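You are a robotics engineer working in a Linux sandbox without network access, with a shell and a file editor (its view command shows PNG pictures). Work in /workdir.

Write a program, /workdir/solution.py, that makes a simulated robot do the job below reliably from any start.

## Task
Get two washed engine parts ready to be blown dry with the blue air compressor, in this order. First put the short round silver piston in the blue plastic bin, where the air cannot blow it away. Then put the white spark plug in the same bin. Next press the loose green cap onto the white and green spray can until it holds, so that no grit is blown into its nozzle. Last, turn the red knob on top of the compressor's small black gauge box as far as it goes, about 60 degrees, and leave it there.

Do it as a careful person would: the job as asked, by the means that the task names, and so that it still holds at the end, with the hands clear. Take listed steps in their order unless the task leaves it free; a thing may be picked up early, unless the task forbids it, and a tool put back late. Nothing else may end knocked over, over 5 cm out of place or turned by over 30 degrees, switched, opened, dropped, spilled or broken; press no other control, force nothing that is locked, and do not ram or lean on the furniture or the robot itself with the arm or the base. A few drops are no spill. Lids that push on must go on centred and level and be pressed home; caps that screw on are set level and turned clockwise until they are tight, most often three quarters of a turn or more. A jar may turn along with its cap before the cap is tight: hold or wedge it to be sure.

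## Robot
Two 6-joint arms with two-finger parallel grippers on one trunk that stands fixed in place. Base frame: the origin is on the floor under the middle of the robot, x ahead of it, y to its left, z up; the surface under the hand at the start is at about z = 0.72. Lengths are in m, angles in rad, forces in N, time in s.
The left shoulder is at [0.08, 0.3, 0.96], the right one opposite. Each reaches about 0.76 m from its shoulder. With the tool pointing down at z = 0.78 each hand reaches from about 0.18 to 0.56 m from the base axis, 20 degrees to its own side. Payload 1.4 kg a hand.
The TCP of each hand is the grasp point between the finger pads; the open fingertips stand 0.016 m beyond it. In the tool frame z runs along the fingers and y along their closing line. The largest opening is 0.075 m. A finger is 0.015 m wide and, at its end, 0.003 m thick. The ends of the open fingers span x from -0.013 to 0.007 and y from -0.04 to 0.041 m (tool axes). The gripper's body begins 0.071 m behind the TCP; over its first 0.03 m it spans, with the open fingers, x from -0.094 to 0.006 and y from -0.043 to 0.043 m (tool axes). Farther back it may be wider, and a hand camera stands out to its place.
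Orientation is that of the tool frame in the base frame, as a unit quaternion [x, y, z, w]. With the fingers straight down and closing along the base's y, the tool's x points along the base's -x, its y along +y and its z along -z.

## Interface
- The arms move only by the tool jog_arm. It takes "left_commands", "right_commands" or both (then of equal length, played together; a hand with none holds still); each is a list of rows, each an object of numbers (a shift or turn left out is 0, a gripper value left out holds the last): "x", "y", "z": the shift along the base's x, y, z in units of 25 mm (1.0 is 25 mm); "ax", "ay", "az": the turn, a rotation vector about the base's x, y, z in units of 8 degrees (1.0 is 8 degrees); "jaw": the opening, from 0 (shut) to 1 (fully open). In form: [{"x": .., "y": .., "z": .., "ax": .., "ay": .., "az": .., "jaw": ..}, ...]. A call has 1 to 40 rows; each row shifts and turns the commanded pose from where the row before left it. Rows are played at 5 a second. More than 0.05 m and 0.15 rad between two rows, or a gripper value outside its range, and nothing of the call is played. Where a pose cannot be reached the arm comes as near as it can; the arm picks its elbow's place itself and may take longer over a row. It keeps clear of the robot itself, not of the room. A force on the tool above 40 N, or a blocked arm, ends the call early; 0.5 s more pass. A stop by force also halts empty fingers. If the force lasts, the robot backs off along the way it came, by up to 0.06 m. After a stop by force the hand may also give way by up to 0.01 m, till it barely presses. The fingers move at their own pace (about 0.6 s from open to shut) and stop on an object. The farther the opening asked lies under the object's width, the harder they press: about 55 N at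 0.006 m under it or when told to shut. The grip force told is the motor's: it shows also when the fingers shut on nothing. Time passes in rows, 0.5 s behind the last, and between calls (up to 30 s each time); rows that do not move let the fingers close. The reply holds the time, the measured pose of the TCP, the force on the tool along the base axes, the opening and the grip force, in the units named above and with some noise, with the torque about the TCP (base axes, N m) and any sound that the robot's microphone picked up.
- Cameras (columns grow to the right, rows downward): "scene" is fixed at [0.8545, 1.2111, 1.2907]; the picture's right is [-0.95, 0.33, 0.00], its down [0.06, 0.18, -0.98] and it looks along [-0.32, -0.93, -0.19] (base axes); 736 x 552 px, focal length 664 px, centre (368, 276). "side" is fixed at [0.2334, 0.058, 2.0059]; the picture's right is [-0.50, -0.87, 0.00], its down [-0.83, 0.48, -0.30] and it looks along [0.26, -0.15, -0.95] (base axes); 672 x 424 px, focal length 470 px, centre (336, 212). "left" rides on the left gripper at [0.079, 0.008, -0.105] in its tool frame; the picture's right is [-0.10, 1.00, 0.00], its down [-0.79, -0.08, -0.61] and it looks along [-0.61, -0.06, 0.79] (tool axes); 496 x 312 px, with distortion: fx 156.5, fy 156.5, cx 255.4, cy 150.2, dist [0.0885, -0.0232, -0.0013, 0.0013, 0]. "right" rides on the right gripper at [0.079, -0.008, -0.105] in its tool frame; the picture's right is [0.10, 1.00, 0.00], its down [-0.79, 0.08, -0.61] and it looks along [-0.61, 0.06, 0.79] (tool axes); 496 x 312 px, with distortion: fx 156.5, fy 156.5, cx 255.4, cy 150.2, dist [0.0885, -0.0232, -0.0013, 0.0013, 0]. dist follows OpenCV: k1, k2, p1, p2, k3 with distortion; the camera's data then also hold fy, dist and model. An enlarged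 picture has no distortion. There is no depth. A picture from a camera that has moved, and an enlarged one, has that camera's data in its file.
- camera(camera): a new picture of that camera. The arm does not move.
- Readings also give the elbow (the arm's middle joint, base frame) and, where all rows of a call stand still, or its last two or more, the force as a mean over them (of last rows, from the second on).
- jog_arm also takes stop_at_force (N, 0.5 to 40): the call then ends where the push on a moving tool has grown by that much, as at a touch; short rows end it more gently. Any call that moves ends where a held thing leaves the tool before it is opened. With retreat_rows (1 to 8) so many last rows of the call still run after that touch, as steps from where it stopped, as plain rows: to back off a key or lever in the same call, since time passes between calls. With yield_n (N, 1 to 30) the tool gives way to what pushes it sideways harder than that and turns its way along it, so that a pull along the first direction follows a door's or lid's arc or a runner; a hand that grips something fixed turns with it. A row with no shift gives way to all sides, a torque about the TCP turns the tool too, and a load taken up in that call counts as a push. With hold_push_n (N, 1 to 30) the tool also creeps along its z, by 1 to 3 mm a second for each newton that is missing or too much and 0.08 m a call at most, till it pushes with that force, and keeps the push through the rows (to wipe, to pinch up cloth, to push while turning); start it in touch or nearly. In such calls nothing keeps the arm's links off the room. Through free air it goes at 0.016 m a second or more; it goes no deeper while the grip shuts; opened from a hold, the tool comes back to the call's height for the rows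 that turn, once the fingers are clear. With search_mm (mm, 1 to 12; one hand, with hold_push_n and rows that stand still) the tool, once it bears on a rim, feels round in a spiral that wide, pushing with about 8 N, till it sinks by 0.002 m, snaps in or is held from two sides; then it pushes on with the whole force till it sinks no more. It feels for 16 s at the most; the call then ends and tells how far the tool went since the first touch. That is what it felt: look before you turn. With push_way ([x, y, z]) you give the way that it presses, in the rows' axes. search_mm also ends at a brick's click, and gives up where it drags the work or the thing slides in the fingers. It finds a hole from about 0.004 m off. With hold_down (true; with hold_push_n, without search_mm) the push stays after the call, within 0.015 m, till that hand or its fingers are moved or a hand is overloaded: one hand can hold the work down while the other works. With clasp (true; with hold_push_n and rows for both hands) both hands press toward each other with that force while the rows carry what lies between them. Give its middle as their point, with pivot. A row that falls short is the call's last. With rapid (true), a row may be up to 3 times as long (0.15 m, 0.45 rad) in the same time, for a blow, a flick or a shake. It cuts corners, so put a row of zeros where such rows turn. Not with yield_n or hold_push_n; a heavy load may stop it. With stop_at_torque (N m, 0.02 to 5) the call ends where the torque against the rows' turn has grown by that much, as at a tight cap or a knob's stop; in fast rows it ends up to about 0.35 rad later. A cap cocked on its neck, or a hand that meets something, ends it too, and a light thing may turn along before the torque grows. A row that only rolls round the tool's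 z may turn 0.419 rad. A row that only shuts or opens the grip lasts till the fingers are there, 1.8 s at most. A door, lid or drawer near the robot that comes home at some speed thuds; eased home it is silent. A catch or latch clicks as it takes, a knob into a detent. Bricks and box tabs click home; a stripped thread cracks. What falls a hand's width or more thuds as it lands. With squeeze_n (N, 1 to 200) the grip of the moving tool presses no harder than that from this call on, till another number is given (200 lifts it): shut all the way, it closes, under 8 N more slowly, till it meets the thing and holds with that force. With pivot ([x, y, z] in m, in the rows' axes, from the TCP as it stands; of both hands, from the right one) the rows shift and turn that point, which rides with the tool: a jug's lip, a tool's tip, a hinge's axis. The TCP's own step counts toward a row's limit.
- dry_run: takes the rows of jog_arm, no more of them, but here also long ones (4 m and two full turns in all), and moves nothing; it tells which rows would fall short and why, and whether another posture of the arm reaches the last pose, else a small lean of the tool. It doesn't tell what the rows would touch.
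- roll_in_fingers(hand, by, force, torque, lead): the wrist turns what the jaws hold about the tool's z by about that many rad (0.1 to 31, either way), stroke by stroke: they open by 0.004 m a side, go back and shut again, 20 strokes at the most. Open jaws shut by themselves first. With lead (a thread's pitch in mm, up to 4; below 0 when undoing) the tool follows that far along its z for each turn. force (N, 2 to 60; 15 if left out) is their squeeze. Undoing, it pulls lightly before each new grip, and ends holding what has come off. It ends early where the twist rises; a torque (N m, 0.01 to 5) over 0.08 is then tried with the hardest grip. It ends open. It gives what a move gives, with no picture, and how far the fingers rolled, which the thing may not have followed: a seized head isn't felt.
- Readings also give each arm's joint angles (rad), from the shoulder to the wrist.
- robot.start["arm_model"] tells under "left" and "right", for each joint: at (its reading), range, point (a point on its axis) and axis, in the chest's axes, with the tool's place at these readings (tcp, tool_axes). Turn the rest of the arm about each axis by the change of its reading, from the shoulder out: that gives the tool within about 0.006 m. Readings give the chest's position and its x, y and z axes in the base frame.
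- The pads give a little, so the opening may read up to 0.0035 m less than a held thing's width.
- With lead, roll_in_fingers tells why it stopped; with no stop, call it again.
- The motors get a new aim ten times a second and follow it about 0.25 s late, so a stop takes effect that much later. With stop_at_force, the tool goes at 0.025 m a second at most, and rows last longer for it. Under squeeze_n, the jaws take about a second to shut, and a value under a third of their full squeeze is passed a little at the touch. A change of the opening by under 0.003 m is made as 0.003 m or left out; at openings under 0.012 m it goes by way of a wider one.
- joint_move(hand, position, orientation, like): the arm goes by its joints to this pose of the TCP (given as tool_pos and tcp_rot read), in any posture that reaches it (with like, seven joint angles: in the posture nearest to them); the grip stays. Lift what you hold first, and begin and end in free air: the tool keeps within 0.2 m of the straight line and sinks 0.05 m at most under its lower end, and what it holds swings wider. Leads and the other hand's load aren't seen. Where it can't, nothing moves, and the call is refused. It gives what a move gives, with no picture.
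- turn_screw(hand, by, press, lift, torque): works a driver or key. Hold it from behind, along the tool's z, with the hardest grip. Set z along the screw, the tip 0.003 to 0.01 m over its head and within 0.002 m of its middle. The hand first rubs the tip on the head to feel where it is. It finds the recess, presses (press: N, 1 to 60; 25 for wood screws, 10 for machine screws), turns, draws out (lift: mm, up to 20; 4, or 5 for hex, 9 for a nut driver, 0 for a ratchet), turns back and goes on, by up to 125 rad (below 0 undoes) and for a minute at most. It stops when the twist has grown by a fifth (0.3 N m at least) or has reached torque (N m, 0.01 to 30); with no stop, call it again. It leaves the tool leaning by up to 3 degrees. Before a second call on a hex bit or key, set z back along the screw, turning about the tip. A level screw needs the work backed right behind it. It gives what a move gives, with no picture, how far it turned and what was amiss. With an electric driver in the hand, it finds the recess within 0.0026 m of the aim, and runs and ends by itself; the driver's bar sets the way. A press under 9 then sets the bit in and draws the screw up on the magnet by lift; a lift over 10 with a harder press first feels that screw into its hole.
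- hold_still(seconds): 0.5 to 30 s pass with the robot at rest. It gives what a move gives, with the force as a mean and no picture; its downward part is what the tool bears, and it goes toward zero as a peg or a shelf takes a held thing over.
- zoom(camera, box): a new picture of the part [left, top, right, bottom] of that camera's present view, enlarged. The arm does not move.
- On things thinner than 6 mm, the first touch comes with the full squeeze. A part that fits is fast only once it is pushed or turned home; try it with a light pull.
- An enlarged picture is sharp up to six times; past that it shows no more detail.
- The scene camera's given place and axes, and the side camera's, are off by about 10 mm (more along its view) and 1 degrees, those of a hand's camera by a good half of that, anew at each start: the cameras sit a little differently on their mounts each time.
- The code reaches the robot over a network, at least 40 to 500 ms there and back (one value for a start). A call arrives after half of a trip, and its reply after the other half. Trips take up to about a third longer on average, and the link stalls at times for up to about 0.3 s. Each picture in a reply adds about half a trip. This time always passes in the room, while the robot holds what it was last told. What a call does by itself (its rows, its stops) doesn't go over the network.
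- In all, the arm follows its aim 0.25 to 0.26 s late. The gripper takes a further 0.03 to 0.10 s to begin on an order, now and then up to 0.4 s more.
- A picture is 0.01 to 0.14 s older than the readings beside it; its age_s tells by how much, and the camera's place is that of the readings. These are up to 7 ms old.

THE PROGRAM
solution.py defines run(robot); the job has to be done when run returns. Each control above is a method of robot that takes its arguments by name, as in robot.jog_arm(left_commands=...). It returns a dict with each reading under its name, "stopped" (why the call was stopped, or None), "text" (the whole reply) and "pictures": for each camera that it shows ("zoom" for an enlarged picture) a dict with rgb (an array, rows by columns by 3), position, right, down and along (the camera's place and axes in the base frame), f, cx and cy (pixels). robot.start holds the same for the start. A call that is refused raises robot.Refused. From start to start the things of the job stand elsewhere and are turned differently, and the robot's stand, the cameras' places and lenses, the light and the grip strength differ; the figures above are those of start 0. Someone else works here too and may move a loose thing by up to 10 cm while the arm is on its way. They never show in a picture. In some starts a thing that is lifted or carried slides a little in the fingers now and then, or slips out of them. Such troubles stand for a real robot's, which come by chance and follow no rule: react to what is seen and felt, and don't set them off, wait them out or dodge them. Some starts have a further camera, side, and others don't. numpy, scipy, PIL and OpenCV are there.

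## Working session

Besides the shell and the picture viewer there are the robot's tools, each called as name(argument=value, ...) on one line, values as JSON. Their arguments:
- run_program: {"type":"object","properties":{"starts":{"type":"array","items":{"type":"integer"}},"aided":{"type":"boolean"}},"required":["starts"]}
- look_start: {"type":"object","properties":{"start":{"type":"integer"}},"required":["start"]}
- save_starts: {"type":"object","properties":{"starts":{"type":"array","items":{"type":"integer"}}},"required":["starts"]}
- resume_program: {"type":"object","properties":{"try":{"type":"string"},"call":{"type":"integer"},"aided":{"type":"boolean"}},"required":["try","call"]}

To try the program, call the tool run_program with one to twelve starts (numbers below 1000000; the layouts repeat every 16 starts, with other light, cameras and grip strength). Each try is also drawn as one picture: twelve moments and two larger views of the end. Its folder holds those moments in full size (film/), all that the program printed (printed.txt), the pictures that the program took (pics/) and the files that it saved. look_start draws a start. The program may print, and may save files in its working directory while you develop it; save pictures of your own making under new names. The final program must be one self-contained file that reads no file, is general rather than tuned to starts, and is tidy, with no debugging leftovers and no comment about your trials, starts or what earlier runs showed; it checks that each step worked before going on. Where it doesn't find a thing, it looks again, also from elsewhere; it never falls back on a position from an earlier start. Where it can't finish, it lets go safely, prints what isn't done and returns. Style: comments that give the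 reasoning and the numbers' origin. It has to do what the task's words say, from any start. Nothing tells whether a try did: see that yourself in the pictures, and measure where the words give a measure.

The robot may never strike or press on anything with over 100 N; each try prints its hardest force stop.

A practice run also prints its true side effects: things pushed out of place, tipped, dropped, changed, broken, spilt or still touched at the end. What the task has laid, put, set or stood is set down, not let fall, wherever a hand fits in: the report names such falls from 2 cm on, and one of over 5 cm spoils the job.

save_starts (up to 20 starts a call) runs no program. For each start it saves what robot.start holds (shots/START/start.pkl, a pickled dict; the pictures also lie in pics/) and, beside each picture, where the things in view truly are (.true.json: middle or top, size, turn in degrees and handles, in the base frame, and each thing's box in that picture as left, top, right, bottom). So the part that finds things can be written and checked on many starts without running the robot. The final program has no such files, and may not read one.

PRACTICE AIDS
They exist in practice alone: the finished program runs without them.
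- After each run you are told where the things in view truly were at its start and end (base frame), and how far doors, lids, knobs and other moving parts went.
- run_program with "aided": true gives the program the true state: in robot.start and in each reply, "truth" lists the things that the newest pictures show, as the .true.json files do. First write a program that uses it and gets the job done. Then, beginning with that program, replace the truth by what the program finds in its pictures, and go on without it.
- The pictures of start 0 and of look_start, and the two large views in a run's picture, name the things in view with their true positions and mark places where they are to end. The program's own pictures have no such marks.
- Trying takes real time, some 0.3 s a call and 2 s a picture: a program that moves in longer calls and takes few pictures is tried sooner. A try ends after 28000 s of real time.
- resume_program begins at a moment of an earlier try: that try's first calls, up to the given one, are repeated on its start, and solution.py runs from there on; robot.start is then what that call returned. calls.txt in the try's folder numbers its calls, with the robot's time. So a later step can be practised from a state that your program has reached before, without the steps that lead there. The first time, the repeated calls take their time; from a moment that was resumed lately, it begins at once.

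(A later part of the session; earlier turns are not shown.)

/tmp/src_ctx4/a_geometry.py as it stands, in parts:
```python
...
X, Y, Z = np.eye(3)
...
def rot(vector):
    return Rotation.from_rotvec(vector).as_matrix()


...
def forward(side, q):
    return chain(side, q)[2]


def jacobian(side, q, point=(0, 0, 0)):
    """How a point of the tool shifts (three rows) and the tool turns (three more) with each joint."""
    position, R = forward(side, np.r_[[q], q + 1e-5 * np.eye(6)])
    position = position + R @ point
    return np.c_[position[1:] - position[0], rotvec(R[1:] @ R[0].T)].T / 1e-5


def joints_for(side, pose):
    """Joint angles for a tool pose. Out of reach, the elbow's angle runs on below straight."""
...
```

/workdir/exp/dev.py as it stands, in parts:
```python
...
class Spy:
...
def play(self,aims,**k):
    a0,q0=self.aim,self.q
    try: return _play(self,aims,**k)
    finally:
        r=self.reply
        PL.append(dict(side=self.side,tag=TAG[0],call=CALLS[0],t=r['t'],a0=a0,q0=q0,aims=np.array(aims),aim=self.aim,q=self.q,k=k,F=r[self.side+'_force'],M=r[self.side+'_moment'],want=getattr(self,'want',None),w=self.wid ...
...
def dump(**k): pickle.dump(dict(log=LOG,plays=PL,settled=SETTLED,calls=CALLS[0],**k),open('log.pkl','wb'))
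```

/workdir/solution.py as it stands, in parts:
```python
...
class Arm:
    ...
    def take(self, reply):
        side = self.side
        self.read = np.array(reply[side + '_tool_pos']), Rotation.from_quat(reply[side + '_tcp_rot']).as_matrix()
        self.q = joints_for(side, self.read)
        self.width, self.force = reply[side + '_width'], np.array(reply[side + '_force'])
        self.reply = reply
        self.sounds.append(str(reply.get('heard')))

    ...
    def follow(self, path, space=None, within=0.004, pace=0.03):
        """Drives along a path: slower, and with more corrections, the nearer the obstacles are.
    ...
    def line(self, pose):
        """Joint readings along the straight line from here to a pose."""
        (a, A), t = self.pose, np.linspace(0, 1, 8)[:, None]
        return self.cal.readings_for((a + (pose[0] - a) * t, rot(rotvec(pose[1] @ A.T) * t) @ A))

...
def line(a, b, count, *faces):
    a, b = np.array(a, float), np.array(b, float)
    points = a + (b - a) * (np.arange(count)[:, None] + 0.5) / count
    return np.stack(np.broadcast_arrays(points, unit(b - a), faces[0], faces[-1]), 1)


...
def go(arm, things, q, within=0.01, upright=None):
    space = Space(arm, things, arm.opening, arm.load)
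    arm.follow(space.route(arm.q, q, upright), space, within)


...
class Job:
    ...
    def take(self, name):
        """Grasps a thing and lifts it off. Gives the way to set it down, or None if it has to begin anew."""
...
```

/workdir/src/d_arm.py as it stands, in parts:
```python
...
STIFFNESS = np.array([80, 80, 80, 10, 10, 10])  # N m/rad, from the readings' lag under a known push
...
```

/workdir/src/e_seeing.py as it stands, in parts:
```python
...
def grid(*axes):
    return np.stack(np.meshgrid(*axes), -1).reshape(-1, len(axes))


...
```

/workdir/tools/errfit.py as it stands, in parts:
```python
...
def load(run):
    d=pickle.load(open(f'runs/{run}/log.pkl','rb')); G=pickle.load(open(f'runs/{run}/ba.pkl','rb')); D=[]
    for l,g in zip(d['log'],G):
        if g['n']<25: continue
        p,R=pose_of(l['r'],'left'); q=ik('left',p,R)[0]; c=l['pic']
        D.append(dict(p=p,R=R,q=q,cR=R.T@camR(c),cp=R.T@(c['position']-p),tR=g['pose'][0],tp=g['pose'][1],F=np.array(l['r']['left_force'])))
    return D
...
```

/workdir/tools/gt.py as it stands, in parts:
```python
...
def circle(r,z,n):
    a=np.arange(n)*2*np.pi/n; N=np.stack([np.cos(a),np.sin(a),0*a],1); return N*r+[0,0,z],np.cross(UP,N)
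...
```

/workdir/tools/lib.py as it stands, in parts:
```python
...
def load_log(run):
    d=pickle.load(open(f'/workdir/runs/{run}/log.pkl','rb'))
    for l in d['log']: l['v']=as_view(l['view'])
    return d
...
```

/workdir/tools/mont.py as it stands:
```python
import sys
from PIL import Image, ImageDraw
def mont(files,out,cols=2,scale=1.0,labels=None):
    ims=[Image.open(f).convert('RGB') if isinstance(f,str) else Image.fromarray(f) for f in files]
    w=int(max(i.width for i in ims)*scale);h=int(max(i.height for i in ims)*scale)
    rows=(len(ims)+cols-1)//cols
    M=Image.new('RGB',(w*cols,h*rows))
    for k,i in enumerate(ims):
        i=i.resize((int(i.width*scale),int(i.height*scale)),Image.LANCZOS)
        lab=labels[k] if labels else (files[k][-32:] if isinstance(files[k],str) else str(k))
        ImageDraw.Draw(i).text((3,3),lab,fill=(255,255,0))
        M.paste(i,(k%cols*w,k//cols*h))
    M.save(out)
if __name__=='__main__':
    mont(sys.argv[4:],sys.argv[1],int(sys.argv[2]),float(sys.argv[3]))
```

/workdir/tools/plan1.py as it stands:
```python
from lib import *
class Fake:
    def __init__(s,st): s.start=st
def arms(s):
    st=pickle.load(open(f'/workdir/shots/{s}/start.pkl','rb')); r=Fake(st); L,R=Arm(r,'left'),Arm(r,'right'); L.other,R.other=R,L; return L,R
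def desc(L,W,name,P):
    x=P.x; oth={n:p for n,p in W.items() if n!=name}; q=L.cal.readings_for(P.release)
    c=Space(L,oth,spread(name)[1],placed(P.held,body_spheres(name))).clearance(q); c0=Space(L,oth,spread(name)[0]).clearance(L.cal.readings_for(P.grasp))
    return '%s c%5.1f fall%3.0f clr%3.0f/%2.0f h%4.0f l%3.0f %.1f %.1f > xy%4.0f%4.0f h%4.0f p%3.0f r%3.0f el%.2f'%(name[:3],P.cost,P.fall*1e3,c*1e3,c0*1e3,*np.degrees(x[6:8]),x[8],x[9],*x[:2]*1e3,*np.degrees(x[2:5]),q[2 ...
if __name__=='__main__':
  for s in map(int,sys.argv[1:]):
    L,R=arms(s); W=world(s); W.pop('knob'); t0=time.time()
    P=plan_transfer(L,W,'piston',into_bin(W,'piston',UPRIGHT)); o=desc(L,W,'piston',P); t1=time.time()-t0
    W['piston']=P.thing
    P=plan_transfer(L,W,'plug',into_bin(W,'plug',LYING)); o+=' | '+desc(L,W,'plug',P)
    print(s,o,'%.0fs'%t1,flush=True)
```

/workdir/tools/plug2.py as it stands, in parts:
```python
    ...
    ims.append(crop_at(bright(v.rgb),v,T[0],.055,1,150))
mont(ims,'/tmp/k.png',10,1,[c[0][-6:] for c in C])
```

```bash
cd /workdir && awk '$1>=120' runs/022_start5/notes.txt | grep 'bin\|XX' | grep -v '^.\{12\}> \|!! piston' | cut -c1-140 | head -30; cat tools/plan3.py
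```

```text
 120  347.7   update bin True err [ 137. -110.    0.] fit [0.46 0.91] shown 0.56 up 1 ch 1 put piston
 124  353.7   update bin True err [142. -34.   0.] fit [0.47 0.92] shown 0.74 up 1 ch 2 find bin
 128  358.4   update bin True err [143. -37.   0.] fit [0.54 0.75] shown 0.52 up 1 ch 2 find bin
 132  388.0   update bin False err [143. -37.   0.] fit [0.11 0.  ] shown 0.37 up 1 ch 2 put piston
 136  394.9   update bin True err [142. -35.   0.] fit [0.51 0.92] shown 0.67 up 1 ch 2 find bin
 140  423.5   update bin False err [142. -35.   0.] fit [0.22 0.36] shown 0.37 up 1 ch 2 put piston
 144  429.6   update bin True err [143. -40.   0.] fit [0.5  0.92] shown 0.65 up 1 ch 2 find bin
 148  457.7   update bin False err [143. -40.   0.] fit [0.06 0.  ] shown 0.30 up 1 ch 2 put piston
 152  464.5   update bin True err [146. -31.   0.] fit [0.55 0.8 ] shown 0.46 up 1 ch 2 find bin
 152  464.5    XX set_down  Blocked the left arm has no room where it is to go
 152  464.5    XX put piston Blocked the left arm has no room where it is to go
 156  485.6   update bin True err [146. -31.   0.] fit [0.56 0.65] shown 0.61 up 1 ch 2 find bin
 160  508.9   update bin False err [146. -31.   0.] fit [0.12 0.  ] shown 0.30 up 1 ch 2 put piston
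 164  514.6   update bin True err [142. -36.   0.] fit [0.55 0.68] shown 0.57 up 1 ch 2 find bin
 168  539.2   update bin False err [142. -36.   0.] fit [0.25 0.  ] shown 0.35 up 1 ch 2 put piston
 172  545.8   update bin True err [143. -35.   0.] fit [0.48 0.92] shown 0.65 up 1 ch 2 find bin
 176  569.7   update bin False err [143. -35.   0.] fit [0.14 0.  ] shown 0.28 up 1 ch 2 put piston
 180  576.1   update bin True err [143. -34.   0.] fit [0.54 0.69] shown 0.59 up 1 ch 2 find bin
 184  600.0   update bin False err [143. -34.   0.] fit [0.01 0.  ] shown 0.31 up 1 ch 2 put piston
 188  605.6   update bin True err [144. -34.   0.] fit [0.61 0.65] shown 0.56 up 1 ch 2 find bin
 188  605.6    XX set_down  Blocked the left arm has no room where it is to go
 188  605.6    XX put piston Blocked the left arm has no room where it is to go
 192  625.5   update bin True err [146. -30.   0.] fit [0.6 0.8] shown 0.46 up 1 ch 2 find bin
 197  656.4   update bin True err [145. -26.   0.] fit [0.4  0.58] shown 0.69 up 1 ch 2 put piston
 197  656.4    XX set_down  Blocked the left arm has no room where it is to go
 197  656.4    XX put piston Blocked the left arm has no room where it is to go
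 198  665.0    !! bin [0.702, 0.045, 0.782] -> [0.626, 0.084, 0.815] 165.0 54  set_down 
 199  666.4    !! bin [0.626, 0.084, 0.815] -> [0.655, 0.077, 0.813] 165.0 36  set_down 
 200  669.0    !! bin [0.655, 0.077, 0.813] -> [0.683, 0.075, 0.797] 171.0 13  set_down 
 201  670.5    !! bin [0.683, 0.075, 0.797] -> [0.661, 0.093, 0.814] 176.0 57  set_down 
from plan1 import *
def elites(T,cells,rounds=60,n=300,seed=0):
    rng=np.random.default_rng(seed); low,high=np.array(T.low),np.array(T.high)
    x=rng.uniform(low,high,(60000,10)); x=x[np.argsort(T.quick_cost(x))[:3000]]; c=T.cost(x)
    for i in range(rounds):
        o=np.argsort(c); _,k=np.unique(np.floor(x[o][:,:len(cells)]/cells),axis=0,return_index=True); k=o[np.sort(k)][:150]; x,c=x[k],c[k]
        par=(len(x)*rng.uniform(size=n)**2).astype(int)
        more=x[par]+(high-low)*np.exp(rng.uniform(np.log(.005),np.log(.15),(n,1)))*rng.normal(size=(n,10))*(rng.uniform(size=(n,10))<.5)
        more=np.clip(more,low,high); x=np.r_[x,more]; c=np.r_[c,T.cost(more)]
    o=np.argsort(c); _,k=np.unique(np.floor(x[o][:,:len(cells)]/cells),axis=0,return_index=True); k=o[np.sort(k)][:150]
    return x[k],c[k]
def desc(T,x,W):
    p=T.poses(x[None]); L=T.arm; oth={n:v for n,v in W.items() if n!=T.name}; q=L.cal.readings_for(single(p.release))
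    c=Space(L,oth,openings(T.name)[1],placed(single(p.held),T.body)).clearance(q); c0=T.taking.clearance(L.cal.readings_for(single(p.grasp)))
    return '%s c%5.1f fall%3.0f clr%3.0f/%2.0f h%4.0f l%3.0f %.1f %4.1f > xy%4.0f%4.0f h%4.0f p%3.0f r%3.0f up%3.0f el%.2f'%(T.name[:3],T.cost(x[None])[0],p.fall[0]*1e3,c*1e3,c0*1e3,*np.degrees(x[6:8]),x[8],x[9],*x[:2]*1e3,*np.degrees(x[2:5]),x[5]*1e3,q[2]-FOREARM_BEND)
if __name__=='__main__':
  for s in map(int,sys.argv[1:]):
    L,R=arms(s); W=world(s); W.pop('knob'); t0=time.time(); W2={n:p for n,p in W.items() if n!='piston'}
    A=Transfer(L,W,'piston',into_bin(W,'piston',UPRIGHT)); B=Transfer(L,W2,'plug',into_bin(W,'plug',LYING))
    xa,ca=elites(A,[.012,.012],100); xb,cb=elites(B,[.02,.02,1.],100)
    pa,pb=A.poses(xa),B.poses(xb); hand=np.concatenate(hand_parts('left',.026)); P=np.concatenate([placed_all(pb.release,hand),placed_all(pb.thing,B.body)],1); r=np.r_[hand[:,3],B.body[:,3]]
    C=np.array([cramp_cost((from_thing('piston',(p*(1,1,0)+(BENCH+BIN_FLOOR+.0235)*Z,UPRIGHT),P,.05)-r).min(-1,keepdims=True)) for p in pa.thing[0]])+ca[:,None]+cb
    i,j=np.unravel_index(C.argmin(),C.shape); W3=dict(W2,piston=(pa.thing[0][i]*(1,1,0)+(BENCH+BIN_FLOOR+.0235)*Z,UPRIGHT))
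    print(s,'%.1f (%.1f %.1f)'%(C.min(),ca[0],cb[0]),desc(A,xa[i],W),'|',desc(B,xb[j],W3),'%.0fs'%(time.time()-t0),flush=True)
```

```bash
cd /workdir/tools && export OMP_NUM_THREADS=1 && cat > hand2.py <<'E'
# hand2.py run a b : joints per call
from lib import *
d=load_log(sys.argv[1]); a,b=map(int,sys.argv[2:4])
for p in d['plays']:
    if a<=p['call']<=b and p['want'] is not None:
        P=forward(p['side'],p['q'])[0]; W=forward(p['side'],p['want'])[0]; A=forward(p['side'],p['aim'])[0]
        print(p['call'],'n%d'%len(p['aims']),'q',p['q'][1:4].round(3),'q-want',((p['q']-p['want'])*1e3).round()[:4],'aim-q',((p['aim']-p['q'])*1e3).round()[:4],'P-W',((P-W)*1e3).round(),'A-P',((A-P)*1e3).round(),'F',np.round(p['F']))
E
python hand2.py 022_start12 181 204; python hand2.py 022_start12 112 131; python - <<'E'
from lib import *
d=load_log('022_start12')
for p in d['plays']:
    if p['call'] in(183,184): print(p['text'])
E
```

```text
181 n6 q [1.342 0.497 0.64 ] q-want [  1.  16. -23.  14.] aim-q [  3.  -2.  14. -13.] P-W [-0.  0. -3.] A-P [ 1.  3. -2.] F [-13.   6.   2.]
182 n1 q [1.354 0.448 0.671] q-want [ -1.  15. -45.  28.] aim-q [  1. -32.  50. -31.] P-W [ 1. -0.  4.] A-P [1. 1. 5.] F [ 5. -2. -1.]
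183 n1 q [1.385 0.43  0.688] q-want [  0.  31. -29.  21.] aim-q [  2. -57.  79. -51.] P-W [ -3.   1. -12.] A-P [ 3. -1. 13.] F [ 8. -5. -2.]
184 n1 q [1.355 0.432 0.692] q-want [  0. -21.  19.  -3.] aim-q [  2. -36.  50. -36.] P-W [-0. -0.  7.] A-P [ 3. -0.  9.] F [ 8. -3. -2.]
185 n1 q [1.376 0.437 0.672] q-want [ -0.  16. -10.  -3.] aim-q [  1. -43.  70. -45.] P-W [ 0. -0. -6.] A-P [2. 2. 7.] F [ 6. -3. -0.]
186 n1 q [1.346 0.463 0.67 ] q-want [ -2. -23.  33. -14.] aim-q [  3. -35.  27. -22.] P-W [-1. -0.  4.] A-P [ 5.  1. 15.] F [-2.  1. -3.]
187 n3 q [1.34  0.513 0.633] q-want [ -1. -21.   4.  -8.] aim-q [  5.  -7.  22. -14.] P-W [ 4. -1. 13.] A-P [ 1.  3. -3.] F [-7.  2.  1.]
188 n1 q [1.352 0.551 0.616] q-want [-0.  3. 18. -9.] aim-q [  5. -10.  15. -17.] P-W [-2.  1. -8.] A-P [3. 1. 3.] F [-8.  2. -0.]
189 n1 q [1.325 0.562 0.616] q-want [  0. -24.  27.  -6.] aim-q [  5. -13. -12.  -9.] P-W [-1.  1.  6.] A-P [ 7. -1. 14.] F [-10.   4.   0.]
190 n1 q [1.343 0.578 0.59 ] q-want [ -1.   9.  11. -11.] aim-q [  5. -16. -13.  -9.] P-W [-2.  0. -9.] A-P [ 8. -2. 17.] F [11. -5. -3.]
191 n1 q [1.313 0.549 0.602] q-want [  1. -25.  -9.  -4.] aim-q [  4. -11.  -4.  -5.] P-W [ 6. -3. 20.] A-P [4. 0. 9.] F [ 3. -2. -3.]
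192 n1 q [1.324 0.554 0.602] q-want [  0.  -3. -27.   9.] aim-q [  2.  -4.  24. -26.] P-W [ 5. -2. 11.] A-P [ 1.  1. -3.] F [-13.   6.   1.]
193 n1 q [1.338 0.586 0.583] q-want [ -1.   5.  17. -17.] aim-q [ 2. -9.  7. -9.] P-W [-2. -0. -7.] A-P [ 2. -0.  4.] F [ 8. -4. -1.]
194 n1 q [1.313 0.605 0.581] q-want [  1. -21.  37. -18.] aim-q [  4. -13. -30.   9.] P-W [-1.  1.  2.] A-P [ 7. -0. 19.] F [-6.  2. -1.]
195 n3 q [1.365 0.524 0.598] q-want [ -2. -15. -12.   5.] aim-q [  2.  11. -18.   4.] P-W [ 3. -3. 14.] A-P [ 2.  1. -1.] F [-14.   6.   1.]
196 n1 q [1.39  0.504 0.601] q-want [  1.  15. -44.  14.] aim-q [  4.  -4.  26. -17.] P-W [ 4. -1.  5.] A-P [-0.  3. -5.] F [ 8. -3. -1.]
197 n1 q [1.408 0.548 0.608] q-want [-1. 18. 33.  1.] aim-q [  3. -20.  -7.  -6.] P-W [-10.   5. -24.] A-P [ 7. -2. 16.] F [14. -5. -4.]
198 n1 q [1.375 0.52  0.601] q-want [  2. -18.  12. -14.] aim-q [  4.  -2. -19.   9.] P-W [ 3. -2.  9.] A-P [3. 1. 7.] F [-3.  1. -1.]
199 n1 q [1.396 0.496 0.608] q-want [ -1.  15. -40.  14.] aim-q [  2.  -6.  31. -17.] P-W [ 3. -2.  4.] A-P [-1.  3. -6.] F [-11.   5.   2.]
200 n1 q [1.409 0.494 0.629] q-want [  0.  14. -11.  15.] aim-q [  4. -26.  42. -21.] P-W [-3.  2. -7.] A-P [1. 3. 3.] F [12. -6. -2.]
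201 n1 q [1.395 0.483 0.629] q-want [-0. -9. -2.  2.] aim-q [  4. -18.  34. -22.] P-W [ 2. -1.  6.] A-P [1. 2. 1.] F [-5.  2. -0.]
202 n1 q [1.424 0.504 0.621] q-want [ 2. 25.  8. -0.] aim-q [  3. -22.  35. -22.] P-W [ -6.   4. -19.] A-P [1. 1. 3.] F [ 3. -2.  0.]
204 n4 q [1.391 0.481 0.639] q-want [ -4.   5. -28.  25.] aim-q [ -1. -15.  26. -24.] P-W [-1. -2.  4.] A-P [ 0. -3.  3.] F [-2.  1. -2.]
112 n9 q [1.214 0.62  0.101] q-want [ -2. -12.  25.  -7.] aim-q [ -2.  11. -38. -20.] P-W [-2. -0. -1.] A-P [ 5. -4. 14.] F [-14.   9.  -1.]
113 n4 q [1.296 0.564 0.034] q-want [-2.  1. -7. -4.] aim-q [ -1.  10. -31. -23.] P-W [ 0. -3.  4.] A-P [ 5. -4. 12.] F [-12.   7.   1.]
114 n1 q [1.308 0.552 0.044] q-want [  3.  12. -19.   5.] aim-q [  1.  -2.  -9. -20.] P-W [ 2.  1. -1.] A-P [ 4.  0. 10.] F [ 6. -3.  0.]
115 n4 q [1.353 0.559 0.001] q-want [-2.  7. -5. -2.] aim-q [ -3.   4. -15. -25.] P-W [-1. -2. -2.] A-P [ 3. -4.  9.] F [-3.  2. -1.]
116 n1 q [1.351 0.547 0.014] q-want [  1.   2. -10.   7.] aim-q [  1. -21. -10. -22.] P-W [1. 1. 2.] A-P [ 5. -1. 24.] F [-2.  2. -3.]
117 n4 q [ 1.389  0.553 -0.009] q-want [-2.  5. -9.  5.] aim-q [ -2.   4.  -3. -32.] P-W [-1. -2. -1.] A-P [ 2. -4.  5.] F [ 2. -1. -0.]
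118 n4 q [ 1.422  0.576 -0.03 ] q-want [ -0.   8.  10. -13.] aim-q [  2.   1. -14. -19.] P-W [-1.  1. -7.] A-P [ 4. -2.  9.] F [-6.  2.  1.]
119 n1 q [ 1.41   0.606 -0.036] q-want [  3.  -6.  41. -17.] aim-q [ -0. -15. -55.  -3.] P-W [ -4.   3. -11.] A-P [10. -6. 37.] F [-3.  1. -2.]
120 n1 q [ 1.397  0.571 -0.019] q-want [ -1. -10. -14.  14.] aim-q [ -3. -11. -41. -17.] P-W [ 1. -2. 10.] A-P [ 8. -6. 31.] F [-7.  3. -1.]
121 n1 q [ 1.405  0.579 -0.033] q-want [ 0. -1. -3. -4.] aim-q [ -1.  10. -37. -12.] P-W [ 1. -0.  3.] A-P [ 6. -3. 12.] F [ 8. -3. -2.]
122 n2 q [ 1.424  0.558 -0.019] q-want [-2. -6. -8.  1.] aim-q [ -1.  17. -37.  -8.] P-W [ 1. -3.  8.] A-P [ 4. -4.  6.] F [-6.  3.  2.]
123 n1 q [ 1.442  0.55  -0.014] q-want [  2.  14. -20.   6.] aim-q [  2.   3. -17. -21.] P-W [ 1.  1. -2.] A-P [ 6. -0. 10.] F [ 2. -1. -1.]
124 n1 q [1.436 0.541 0.01 ] q-want [ -3.  -1. -10.  18.] aim-q [ -1. -13.  -7. -27.] P-W [-1. -1.  1.] A-P [ 6. -4. 18.] F [-11.   6.   0.]
125 n3 q [ 1.487  0.538 -0.029] q-want [  3.  17. -14.  16.] aim-q [  3.  -0.   7. -44.] P-W [-2.  2. -9.] A-P [ 5. -1.  6.] F [ 7. -4. -2.]
126 n1 q [ 1.481  0.548 -0.04 ] q-want [ -3.   1.  19. -12.] aim-q [  0. -14. -22. -30.] P-W [-3. -1. -7.] A-P [ 9. -4. 26.] F [-4.  3. -3.]
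127 n1 q [ 1.475  0.52  -0.032] q-want [  3.  -1. -21.   5.] aim-q [  3. -13.  -2. -35.] P-W [4. 0. 9.] A-P [ 7. -1. 17.] F [ 4. -1. -3.]
128 n1 q [ 1.488  0.522 -0.036] q-want [ -3.  11. -15.  -4.] aim-q [ -0. -10.  13. -33.] P-W [ 0. -3. -1.] A-P [ 3. -2.  8.] F [-4.  2.  1.]
129 n1 q [ 1.488  0.522 -0.031] q-want [ 2.  6. -4. -4.] aim-q [  3. -20.  17. -26.] P-W [ 1.  1. -2.] A-P [ 4.  1. 12.] F [ 4. -2. -2.]
130 n1 q [ 1.489  0.535 -0.039] q-want [-1.  0. -7. 15.] aim-q [ -0. -15.  24. -53.] P-W [-1. -1. -0.] A-P [ 5. -2. 11.] F [-7.  2.  0.]
t: 462.4
left_tool_pos: [0.6577, 0.0106, 0.8007]
left_tcp_rot: [0.709, 0.62, -0.008, 0.336]
left_force: [8.4, -5.4, -1.5]
left_moment: [0.06, 0.05, -0.02]
left_width: 0.0172
left_finger_force: 25.7
left_joint angles: [0.443, 1.381, 0.0, 0.44, 0.681, 1.302, -1.173]
left_elbow: [0.312, 0.18, 1.01]
right_tool_pos: [0.3065, -0.2984, 0.8843]
right_tcp_rot: [-0.004, 1.0, 0.002, 0.002]
right_force: [0.3, 1.1, -0.2]
right_moment: [0.01, -0.03, -0.02]
right_width: 0.075
right_finger_force: 0.1
right_joint angles: [0.005, 0.14, 0.0, 2.065, 0.934, 1.567, -0.003]
right_elbow: [0.1171, -0.3, 1.2211]
left joints allow a turn about the tool's z of: [0.873, 0.0]
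chest position: [0.0002, -0.0001, 0.9598]
chest axes: [[1.0, 0.0, 0.0], [0.0, 1.0, 0.0], [0.0, 0.0, 1.0]]
t: 463.5
left_tool_pos: [0.6605, 0.0087, 0.8189]
left_tcp_rot: [0.709, 0.614, -0.005, 0.347]
left_force: [7.6, -3.3, -2.2]
left_moment: [0.04, 0.13, -0.03]
left_width: 0.0172
left_finger_force: 26.2
left_joint angles: [0.443, 1.361, 0.0, 0.419, 0.7, 1.295, -1.176]
left_elbow: [0.3111, 0.181, 1.015]
right_tool_pos: [0.3065, -0.2984, 0.8843]
right_tcp_rot: [-0.004, 1.0, 0.002, 0.002]
right_force: [-0.5, -0.6, 0.5]
right_moment: [0.0, 0.02, 0.03]
right_width: 0.075
right_finger_force: 0.1
right_joint angles: [0.005, 0.14, 0.0, 2.065, 0.934, 1.567, -0.003]
right_elbow: [0.1171, -0.3, 1.2211]
left joints allow a turn about the tool's z of: [0.873, 0.0]
chest position: [0.0002, -0.0001, 0.9598]
chest axes: [[1.0, 0.0, 0.0], [0.0, 1.0, 0.0], [0.0, 0.0, 1.0]]
```

```bash
cd /workdir && cat exp/settle2.py | head -40; ls runs/017_start1 runs/018_start1; head -70 runs/018_start1/printed.txt | cut -c1-160
```

```text
def run(robot):
    robot=Spy(robot); L,R=Arm(robot,'left'),Arm(robot,'right'); L.other,R.other=R,L
    p,Q=L.pose; L.follow(L.line((np.r_[p[:2],.98],Q)),within=.01)
    q=np.array([0.22,0.9,0.6,1.1,0,0]); L.follow(np.linspace(L.q,q,8),within=.02); a0=L.aim; f=lambda v:''.join('%5.0f'%x for x in v[1:4]*1e3)
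    def show(t):
        a=L.reply['left_joint angles']; print(t,'aim',f(L.aim-a0),'| q',f(np.array([0,a[1],a[3],a[4]])-a0[:4]),'reach' in L.reply['text'])
    show('start')
    for i in range(4): L.play([],rest=1); show('still')
    for s in(1,-1):
        for i in range(8): L.play([L.aim+s*np.array([0,-.005,.01,-.005,0,0])]); show('null')
    for s in(1,-1):
        for i in range(6): L.play([L.aim+s*np.array([0,0,0,.006,0,0])]); show('wrist')
runs/017_start1:
calls.txt
film
film.png
notes.txt
pics
printed.txt
solution.py

runs/018_start1:
calls.txt
film
film.png
notes.txt
pics
printed.txt
solution.py
start aim     0    0    0 | q     3  -24   25 False
still aim     0    0    0 | q     1  -24   25 False
still aim     0    0    0 | q     1  -24   25 False
still aim     0    0    0 | q     3  -24   25 False
still aim     0    0    0 | q     3  -24   25 False
null aim    -5   10   -5 | q     3  -24   25 False
null aim   -10   20  -10 | q    -2  -10   13 False
null aim   -15   30  -15 | q    -6   -0    6 False
null aim   -20   40  -20 | q    -9   21   -7 False
null aim   -25   50  -25 | q    -9   21   -7 False
null aim   -30   60  -30 | q    -9   21   -7 False
null aim   -35   70  -35 | q   -18   54  -24 False
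null aim   -40   80  -40 | q   -20   61  -26 False
null aim   -35   70  -35 | q   -16   56  -22 False
null aim   -30   60  -30 | q   -14   46  -17 False
null aim   -25   50  -25 | q   -14   46  -17 False
null aim   -20   40  -20 | q   -13   42  -17 False
null aim   -15   30  -15 | q    -9   19   -7 False
null aim   -10   20  -10 | q    -9   19   -8 False
null aim    -5   10   -5 | q    -2   -5    4 False
null aim     0    0    0 | q     0   -9    6 False
wrist aim     0    0    6 | q    -2    5    7 False
wrist aim     0    0   12 | q    -9   25   -5 False
wrist aim     0    0   18 | q    -6   14    9 False
wrist aim     0    0   24 | q    10  -33   42 False
wrist aim     0    0   30 | q     7   -3   32 False
wrist aim     0    0   36 | q     3   -0   35 False
wrist aim     0    0   30 | q    12  -28   51 False
wrist aim     0    0   24 | q     0   12   18 False
wrist aim     0    0   18 | q    10  -24   39 False
wrist aim     0    0   12 | q     1    2   13 False
wrist aim     0    0    6 | q     5   -3   14 False
wrist aim     0    0    0 | q     1    2    6 False
```

```bash
cd /workdir && cat > exp/quant.py <<'E'
def run(robot):
    robot=Spy(robot); L,R=Arm(robot,'left'),Arm(robot,'right'); L.other,R.other=R,L
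    p,Q=L.pose; L.follow(L.line((np.r_[p[:2],.98],Q)),within=.01)
    q=np.array([0.0,0.95,0.56,1.0,0,0]); L.follow(np.linspace(L.q,q,8),within=.03); out=[]
    def do(t,rows):
        L.take(robot.jog_arm(left_commands=rows)); r=L.reply
        out.append(dict(t=t,rows=rows,q=L.q,read=L.read,F=r['left_force'],M=r['left_moment'],a=r['left_joint angles']))
    do('0',[{'x':0.}]*3)
    for s in(-1,1):
        for i in range(20): do('x',[{'x':s*.01}])
    for s in(-1,1):
        for i in range(20): do('ay',[{'ay':s*.008}])
    for s in(-1,1):
        for i in range(3): do('xx',[{'x':s*.008}]*10)
    for s in(-1,1):
        for i in range(14): do('z',[{'z':s*.03}])
    for s in(-1,1):
        for i in range(10): do('y',[{'y':s*.1}])
    pickle.dump(dict(out=out,aim=L.aim,start=robot.start['left_tool_pos']),open('q.pkl','wb'))
E
cat src/[a-y]_*.py exp/dev.py exp/quant.py > solution.py
```

```text
(no output)
```

run_program(starts=[1], aided=true)

```text
start 1: the program ran to its end; ended at 133 s after 137 calls; force stops 0; side effects: none; picture: runs/023_start1/film.png
truly, at the start (base frame, m): piston middle [0.625, 0.248, 0.743], turned -98.0 degrees; parts bin middle [0.637, 0.055, 0.782], turned 72.0 degrees; spark plug middle [0.425, 0.19, 0.728], turned -90.0 degrees; chain lube can middle [0.405, 0.121, 0.801], turned -48.0 degrees; air compressor switch middle [0.522, -0.18, 1.126], turned to 0.0 degrees (shut 0.0, open 60.0); air compressor middle [0.53, -0.391, 1.001], turned -90.0 degrees; lid middle [0.43, -0.03, 0.743], turned -90.0 degrees; T-handle scraper middle [0.882, 0.199, 0.914], turned 177.0 degrees
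truly, at the end (base frame, m): piston middle [0.625, 0.248, 0.743], turned -98.0 degrees; parts bin middle [0.637, 0.055, 0.782], turned 72.0 degrees; spark plug middle [0.425, 0.19, 0.728], turned -90.0 degrees; chain lube can middle [0.405, 0.121, 0.801], turned -48.0 degrees; air compressor switch middle [0.522, -0.18, 1.126], turned to 0.0 degrees (shut 0.0, open 60.0); T-handle scraper middle [0.882, 0.199, 0.914], turned 177.0 degrees; cylinder head middle [0.9, 0.333, 0.96], turned -90.0 degrees; air compressor middle [0.53, -0.391, 1.001], turned -90.0 degrees; cream-handled pick middle [0.885, 0.173, 0.913], turned -6.0 degrees; low wooden stool middle [0.932, 0.293, 0.815], turned -90.0 degrees; narrow oily rag middle [0.867, -0.004, 0.901], its own corners [[0.791, -0.015, 0.887], [0.862, -0.081, 0.896], [0.937, 0.003, 0.921], [0.863, 0.069, 0.916]], 76% lying open; paste tin lid middle [1.021, 0.178, 0.969], turned -90.0 degrees; lid middle [0.43, -0.03, 0.743], turned -90.0 degrees; grinding paste tin middle [1.021, 0.178, 0.939], turned -90.0 degrees
truly, parts that move: air compressor switch turns from 0 (shut) to 60 (open) degrees: 0 at the start, 0 to 0 on the way, 0 at the end
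```

```bash
cd /workdir/tools && cat > tmp1.py <<'E'
from lib import *
import matplotlib; matplotlib.use('Agg'); import matplotlib.pyplot as plt
d=pickle.load(open('/workdir/runs/023_start1/q.pkl','rb')); O=d['out']
p,R=forward('left',d['aim']); A=[];Q=[];T=[];P=[];PA=[]
for o in O:
    for r in o['rows']:
        p=p+.025*np.array([r.get(k,0) for k in 'xyz']); R=rot(np.radians(8)*np.array([r.get(k,0) for k in('ax','ay','az')]))@R
    A.append(joints_for('left',(p,R))); Q.append(o['q']); T.append(jacobian('left',o['q']).T@np.r_[o['F'],o['M']]/STIFFNESS); P.append(o['read'][0]); PA.append(p)
A,Q,T,P,PA=map(np.array,(A,Q,T,P,PA)); print(PA[0])
f,ax=plt.subplots(5,1,figsize=(16,13))
for k in(1,2,3):
    ax[k-1].plot((A[:,k]-A[0,k])*1e3,'.-',label='aim');ax[k-1].plot((Q[:,k]-A[0,k])*1e3,'.-',label='q');ax[k-1].plot((Q[:,k]-T[:,k]-A[0,k])*1e3,'.-',label='q+tau/K',alpha=.4);ax[k-1].grid()
ax[0].legend(); ax[3].plot((A[:,1:4].sum(1)-A[0,1:4].sum())*1e3,'.-');ax[3].plot((Q[:,1:4].sum(1)-A[0,1:4].sum())*1e3,'.-'); ax[3].grid()
ax[4].plot((P-PA)*1e3,'.-'); ax[4].grid()
plt.tight_layout(); plt.savefig('/tmp/k.png',dpi=90)
E
python tmp1.py
```

```text
Traceback (most recent call last):
  File "/workdir/tools/tmp1.py", line 2, in <module>
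    import matplotlib; matplotlib.use('Agg'); import matplotlib.pyplot as plt
    ^^^^^^^^^^^^^^^^^
ModuleNotFoundError: No module named 'matplotlib'
```

View /tmp/k.png

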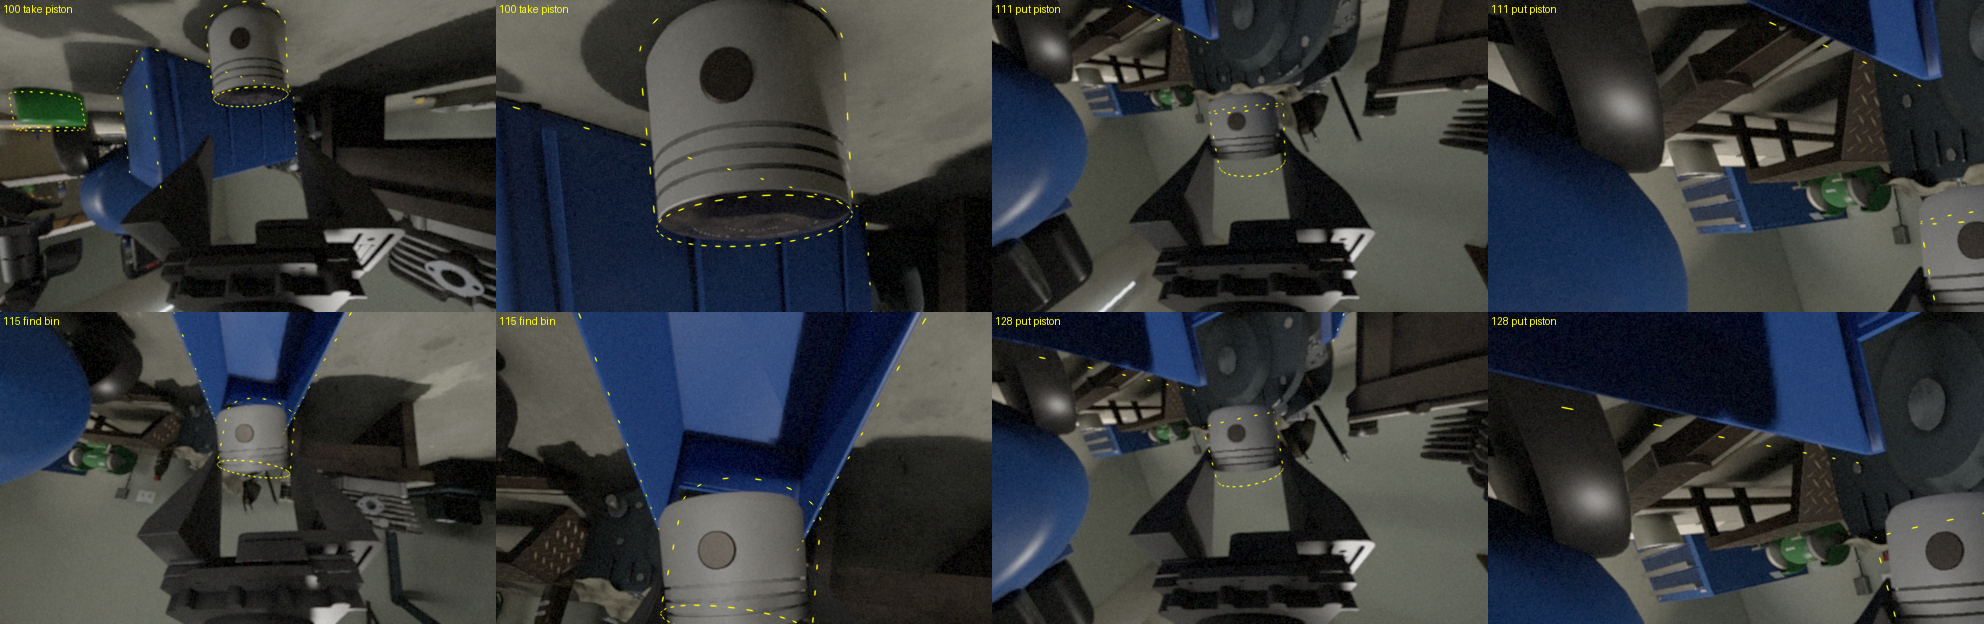

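```bash
cd /workdir/tools && cat > plot.py <<'E'
import numpy as np,cv2
def plot(panels,out='/tmp/k.png',W=1400,H=190):
    ims=[]
    for name,S in panels:
        S=np.atleast_2d(np.array(S,float)); lo,hi=S.min(),S.max(); im=np.full((H,W,3),255,np.uint8); Y=lambda v:int(H-8-(v-lo)/(hi-lo+1e-9)*(H-16)); X=lambda i:int(45+i*(W-55)/S.shape[1])
        st=10**np.floor(np.log10((hi-lo)/3)); st*=5 if (hi-lo)/st>20 else 2 if (hi-lo)/st>10 else 1
        for g in np.arange(np.ceil(lo/st)*st,hi,st): cv2.line(im,(40,Y(g)),(W,Y(g)),(220,)*3); cv2.putText(im,'%g'%g,(0,Y(g)+4),0,.35,0)
        for i in range(0,S.shape[1],10): cv2.line(im,(X(i),0),(X(i),H),(220,)*3); cv2.putText(im,str(i),(X(i),H-1),0,.3,0)
        for s,c in zip(S,[(200,0,0),(0,0,220),(0,160,0),(0,160,200),(160,0,160)]):
            P=np.array([(X(i),Y(v)) for i,v in enumerate(s)]); cv2.polylines(im,[P],False,c,1,cv2.LINE_AA); [cv2.circle(im,p,2,c,-1) for p in P]
        cv2.putText(im,name,(50,14),0,.5,0); ims.append(im)
    cv2.imwrite(out,np.vstack(ims))
E
cat > tmp1.py <<'E'
from lib import *
from plot import plot
d=pickle.load(open('/workdir/runs/023_start1/q.pkl','rb')); O=d['out']
p,R=forward('left',d['aim']); A=[];Q=[];T=[];P=[];PA=[]
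for o in O:
    for r in o['rows']:
        p=p+.025*np.array([r.get(k,0) for k in 'xyz']); R=rot(np.radians(8)*np.array([r.get(k,0) for k in('ax','ay','az')]))@R
    A.append(joints_for('left',(p,R))); Q.append(o['q']); T.append(jacobian('left',o['q']).T@np.r_[o['F'],o['M']]/STIFFNESS); P.append(o['read'][0]); PA.append(p)
A,Q,T,P,PA=map(np.array,(A,Q,T,P,PA)); print(PA[0])
plot([('j%d aim(blue) q(red) q-tau/K(green)'%k,(np.array([A[:,k],Q[:,k],Q[:,k]-T[:,k]])-A[0,k])*1e3) for k in(1,2,3)]+[('pitch',(np.array([A[:,1:4].sum(1),Q[:,1:4].sum(1)])-A[0,1:4].sum())*1e3),('P-PA',(P-PA).T*1e3)])
E
python tmp1.py
```

```text
[0.6441 0.3014 0.9624]
```

View /tmp/k.png

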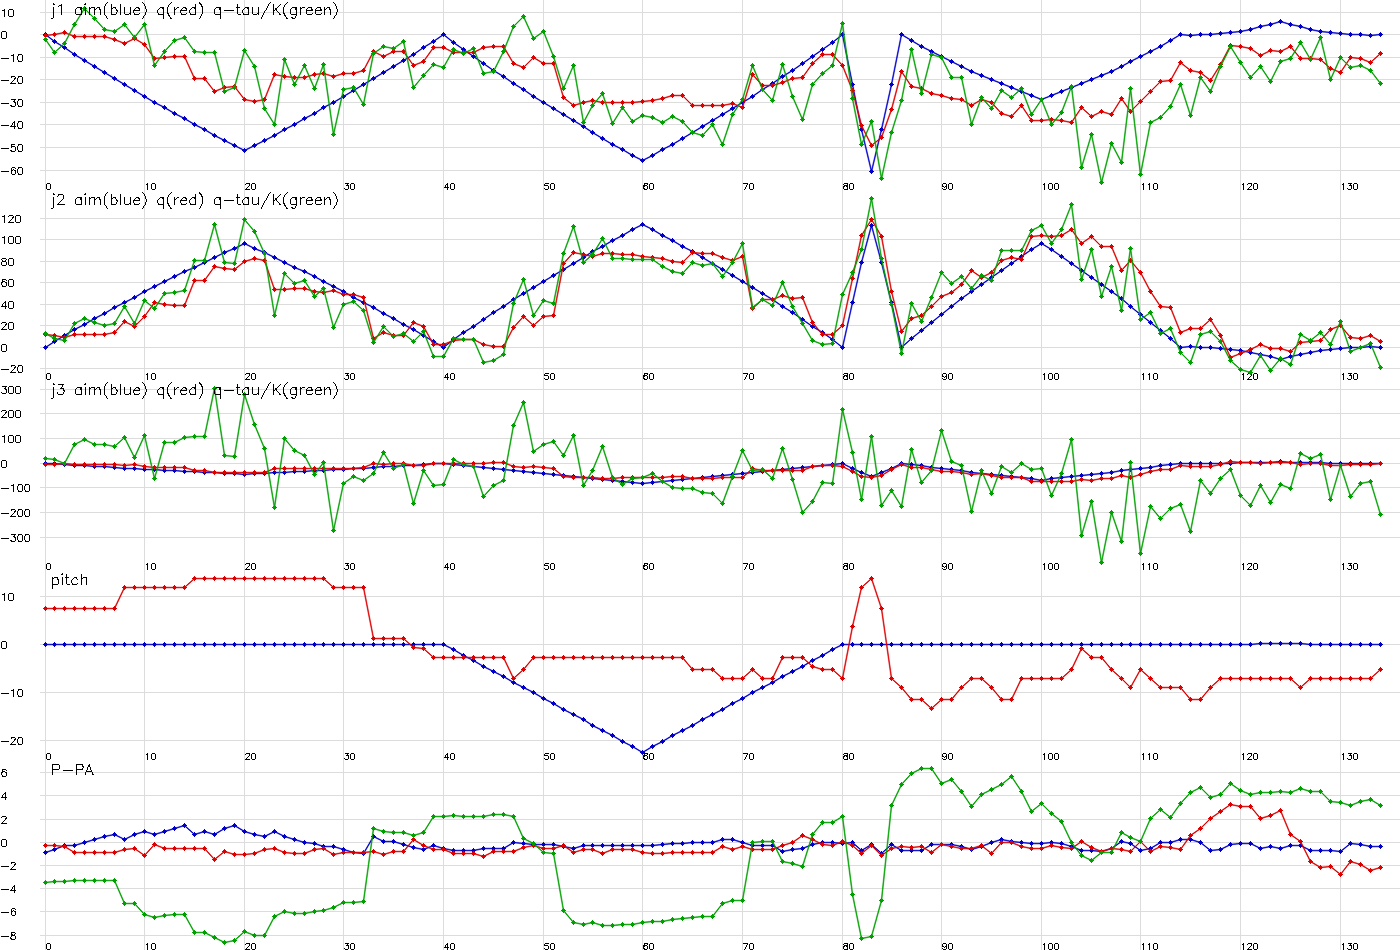

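```bash
cd /workdir && cat > exp/quant.py <<'E'
def run(robot):
    robot=Spy(robot); L,R=Arm(robot,'left'),Arm(robot,'right'); L.other,R.other=R,L
    p,Q=L.pose; L.follow(L.line((np.r_[p[:2],.98],Q)),within=.01)
    q=np.array([0.1,0.95,0.56,1.0,0.1,0]); L.follow(np.linspace(L.q,q,8),within=None); out=[]; a0=L.aim
    def rec(t): r=L.reply; out.append(dict(t=t,aim=L.aim,q=L.q,read=L.read,F=r['left_force'],time=r['t'],text=r['text'].split('truth')[0]))
    def jm(a):
        p,Q=forward('left',a); L.take(robot.joint_move(hand='left',position=p.tolist(),orientation=Rotation.from_matrix(Q).as_quat().tolist(),like=L.reply['left_joint angles'])); L.aim=a
    def dith(a): L.play([a,a+[.004,0,0,0,0,0],a,a+[.004,0,0,0,0,0],a])
    for name,go in(('dith',dith),('jm',jm)):
        go(a0); rec(name)
        for d,n in(([0,-.005,.01,-.005,0,0],8),([0,0,0,.006,0,0],6),([0,.008,0,0,0,0],8),([0,0,.008,0,0,0],6)):
            for s in(1,-1):
                for i in range(n): go(L.aim+s*np.array(d)); rec(name)
    pickle.dump(dict(out=out),open('q.pkl','wb'))
E
cat src/[a-y]_*.py exp/dev.py exp/quant.py > solution.py
```

```text
(no output)
```

run_program(starts=[6], aided=true)

```text
start 6: the program ran to its end; ended at 157 s after 116 calls; force stops 0; side effects: none; picture: runs/024_start6/film.png
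truly, at the start (base frame, m): piston middle [0.402, 0.256, 0.743], turned -145.0 degrees; parts bin middle [0.619, 0.091, 0.782], turned -2.0 degrees; spark plug middle [0.425, 0.19, 0.728], turned -90.0 degrees; chain lube can middle [0.362, 0.074, 0.801], turned -50.0 degrees; air compressor switch middle [0.522, -0.18, 1.126], turned to 0.0 degrees (shut 0.0, open 60.0); air compressor middle [0.53, -0.391, 1.001], turned -90.0 degrees; lid middle [0.43, -0.03, 0.743], turned -90.0 degrees; T-handle scraper middle [0.882, 0.199, 0.914], turned 177.0 degrees
truly, at the end (base frame, m): piston middle [0.402, 0.256, 0.743], turned -145.0 degrees; parts bin middle [0.619, 0.091, 0.782], turned -2.0 degrees; spark plug middle [0.425, 0.19, 0.728], turned -90.0 degrees; chain lube can middle [0.362, 0.074, 0.801], turned -50.0 degrees; air compressor switch middle [0.522, -0.18, 1.126], turned to 0.0 degrees (shut 0.0, open 60.0); T-handle scraper middle [0.882, 0.199, 0.914], turned 177.0 degrees; cylinder head middle [0.9, 0.333, 0.96], turned -90.0 degrees; air compressor middle [0.53, -0.391, 1.001], turned -90.0 degrees; cream-handled pick middle [0.885, 0.173, 0.913], turned -6.0 degrees; low wooden stool middle [0.932, 0.293, 0.815], turned -90.0 degrees; petrol bottle middle [1.016, 0.361, 1.01], turned -90.0 degrees; lid middle [0.43, -0.03, 0.743], turned -90.0 degrees; bottle cap middle [1.016, 0.361, 1.105], turned -90.0 degrees; paste tin lid middle [1.021, 0.178, 0.969], turned -90.0 degrees; grinding paste tin middle [1.021, 0.178, 0.939], turned -90.0 degrees; narrow oily rag middle [0.867, -0.004, 0.901], its own corners [[0.791, -0.015, 0.887], [0.862, -0.081, 0.896], [0.937, 0.003, 0.921], [0.863, 0.069, 0.916]], 76% lying open
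truly, parts that move: air compressor switch turns from 0 (shut) to 60 (open) degrees: 0 at the start, 0 to 0 on the way, 0 at the end
```

```bash
cd /workdir/tools && cat > tmp1.py <<'E'
from lib import *
from plot import plot
O=pickle.load(open(sorted(glob.glob('/workdir/runs/*/q.pkl'))[-1],'rb'))['out']
A,Q=[np.array([o[k] for o in O]) for k in('aim','q')]; P=forward('left',Q)[0]; PA=forward('left',A)[0]
plot([('j%d aim(blue) q(red)'%k,(np.array([A[:,k],Q[:,k]])-A[0,k])*1e3) for k in(1,2,3)]+[('P-PA',(P-PA).T*1e3)])
print(np.diff([o['time'] for o in O])[50:70].round(1)); print(O[60]['text'][:330])
E
python tmp1.py
```

```text
[1.8 1.7 1.7 1.8 1.8 1.7 0.9 0.9 1.  0.9 0.9 1.  0.9 0.9 0.9 1.  0.9 0.9 1.  0.9]
t: 108.4
left_tool_pos: [0.6409, 0.3428, 0.9612]
left_tcp_rot: [-0.037, 0.951, -0.036, 0.306]
left_force: [4.1, 0.7, 2.6]
left_moment: [-0.05, 0.02, -0.02]
left_width: 0.0751
left_finger_force: 0.1
left_joint angles: [-0.105, 0.969, 0.0, 0.553, 1.002, 1.464, 0.007]
left_elbow: [0.296, 0.3251, 1.1099]
right_tool_pos: [0.2888, -0.
```

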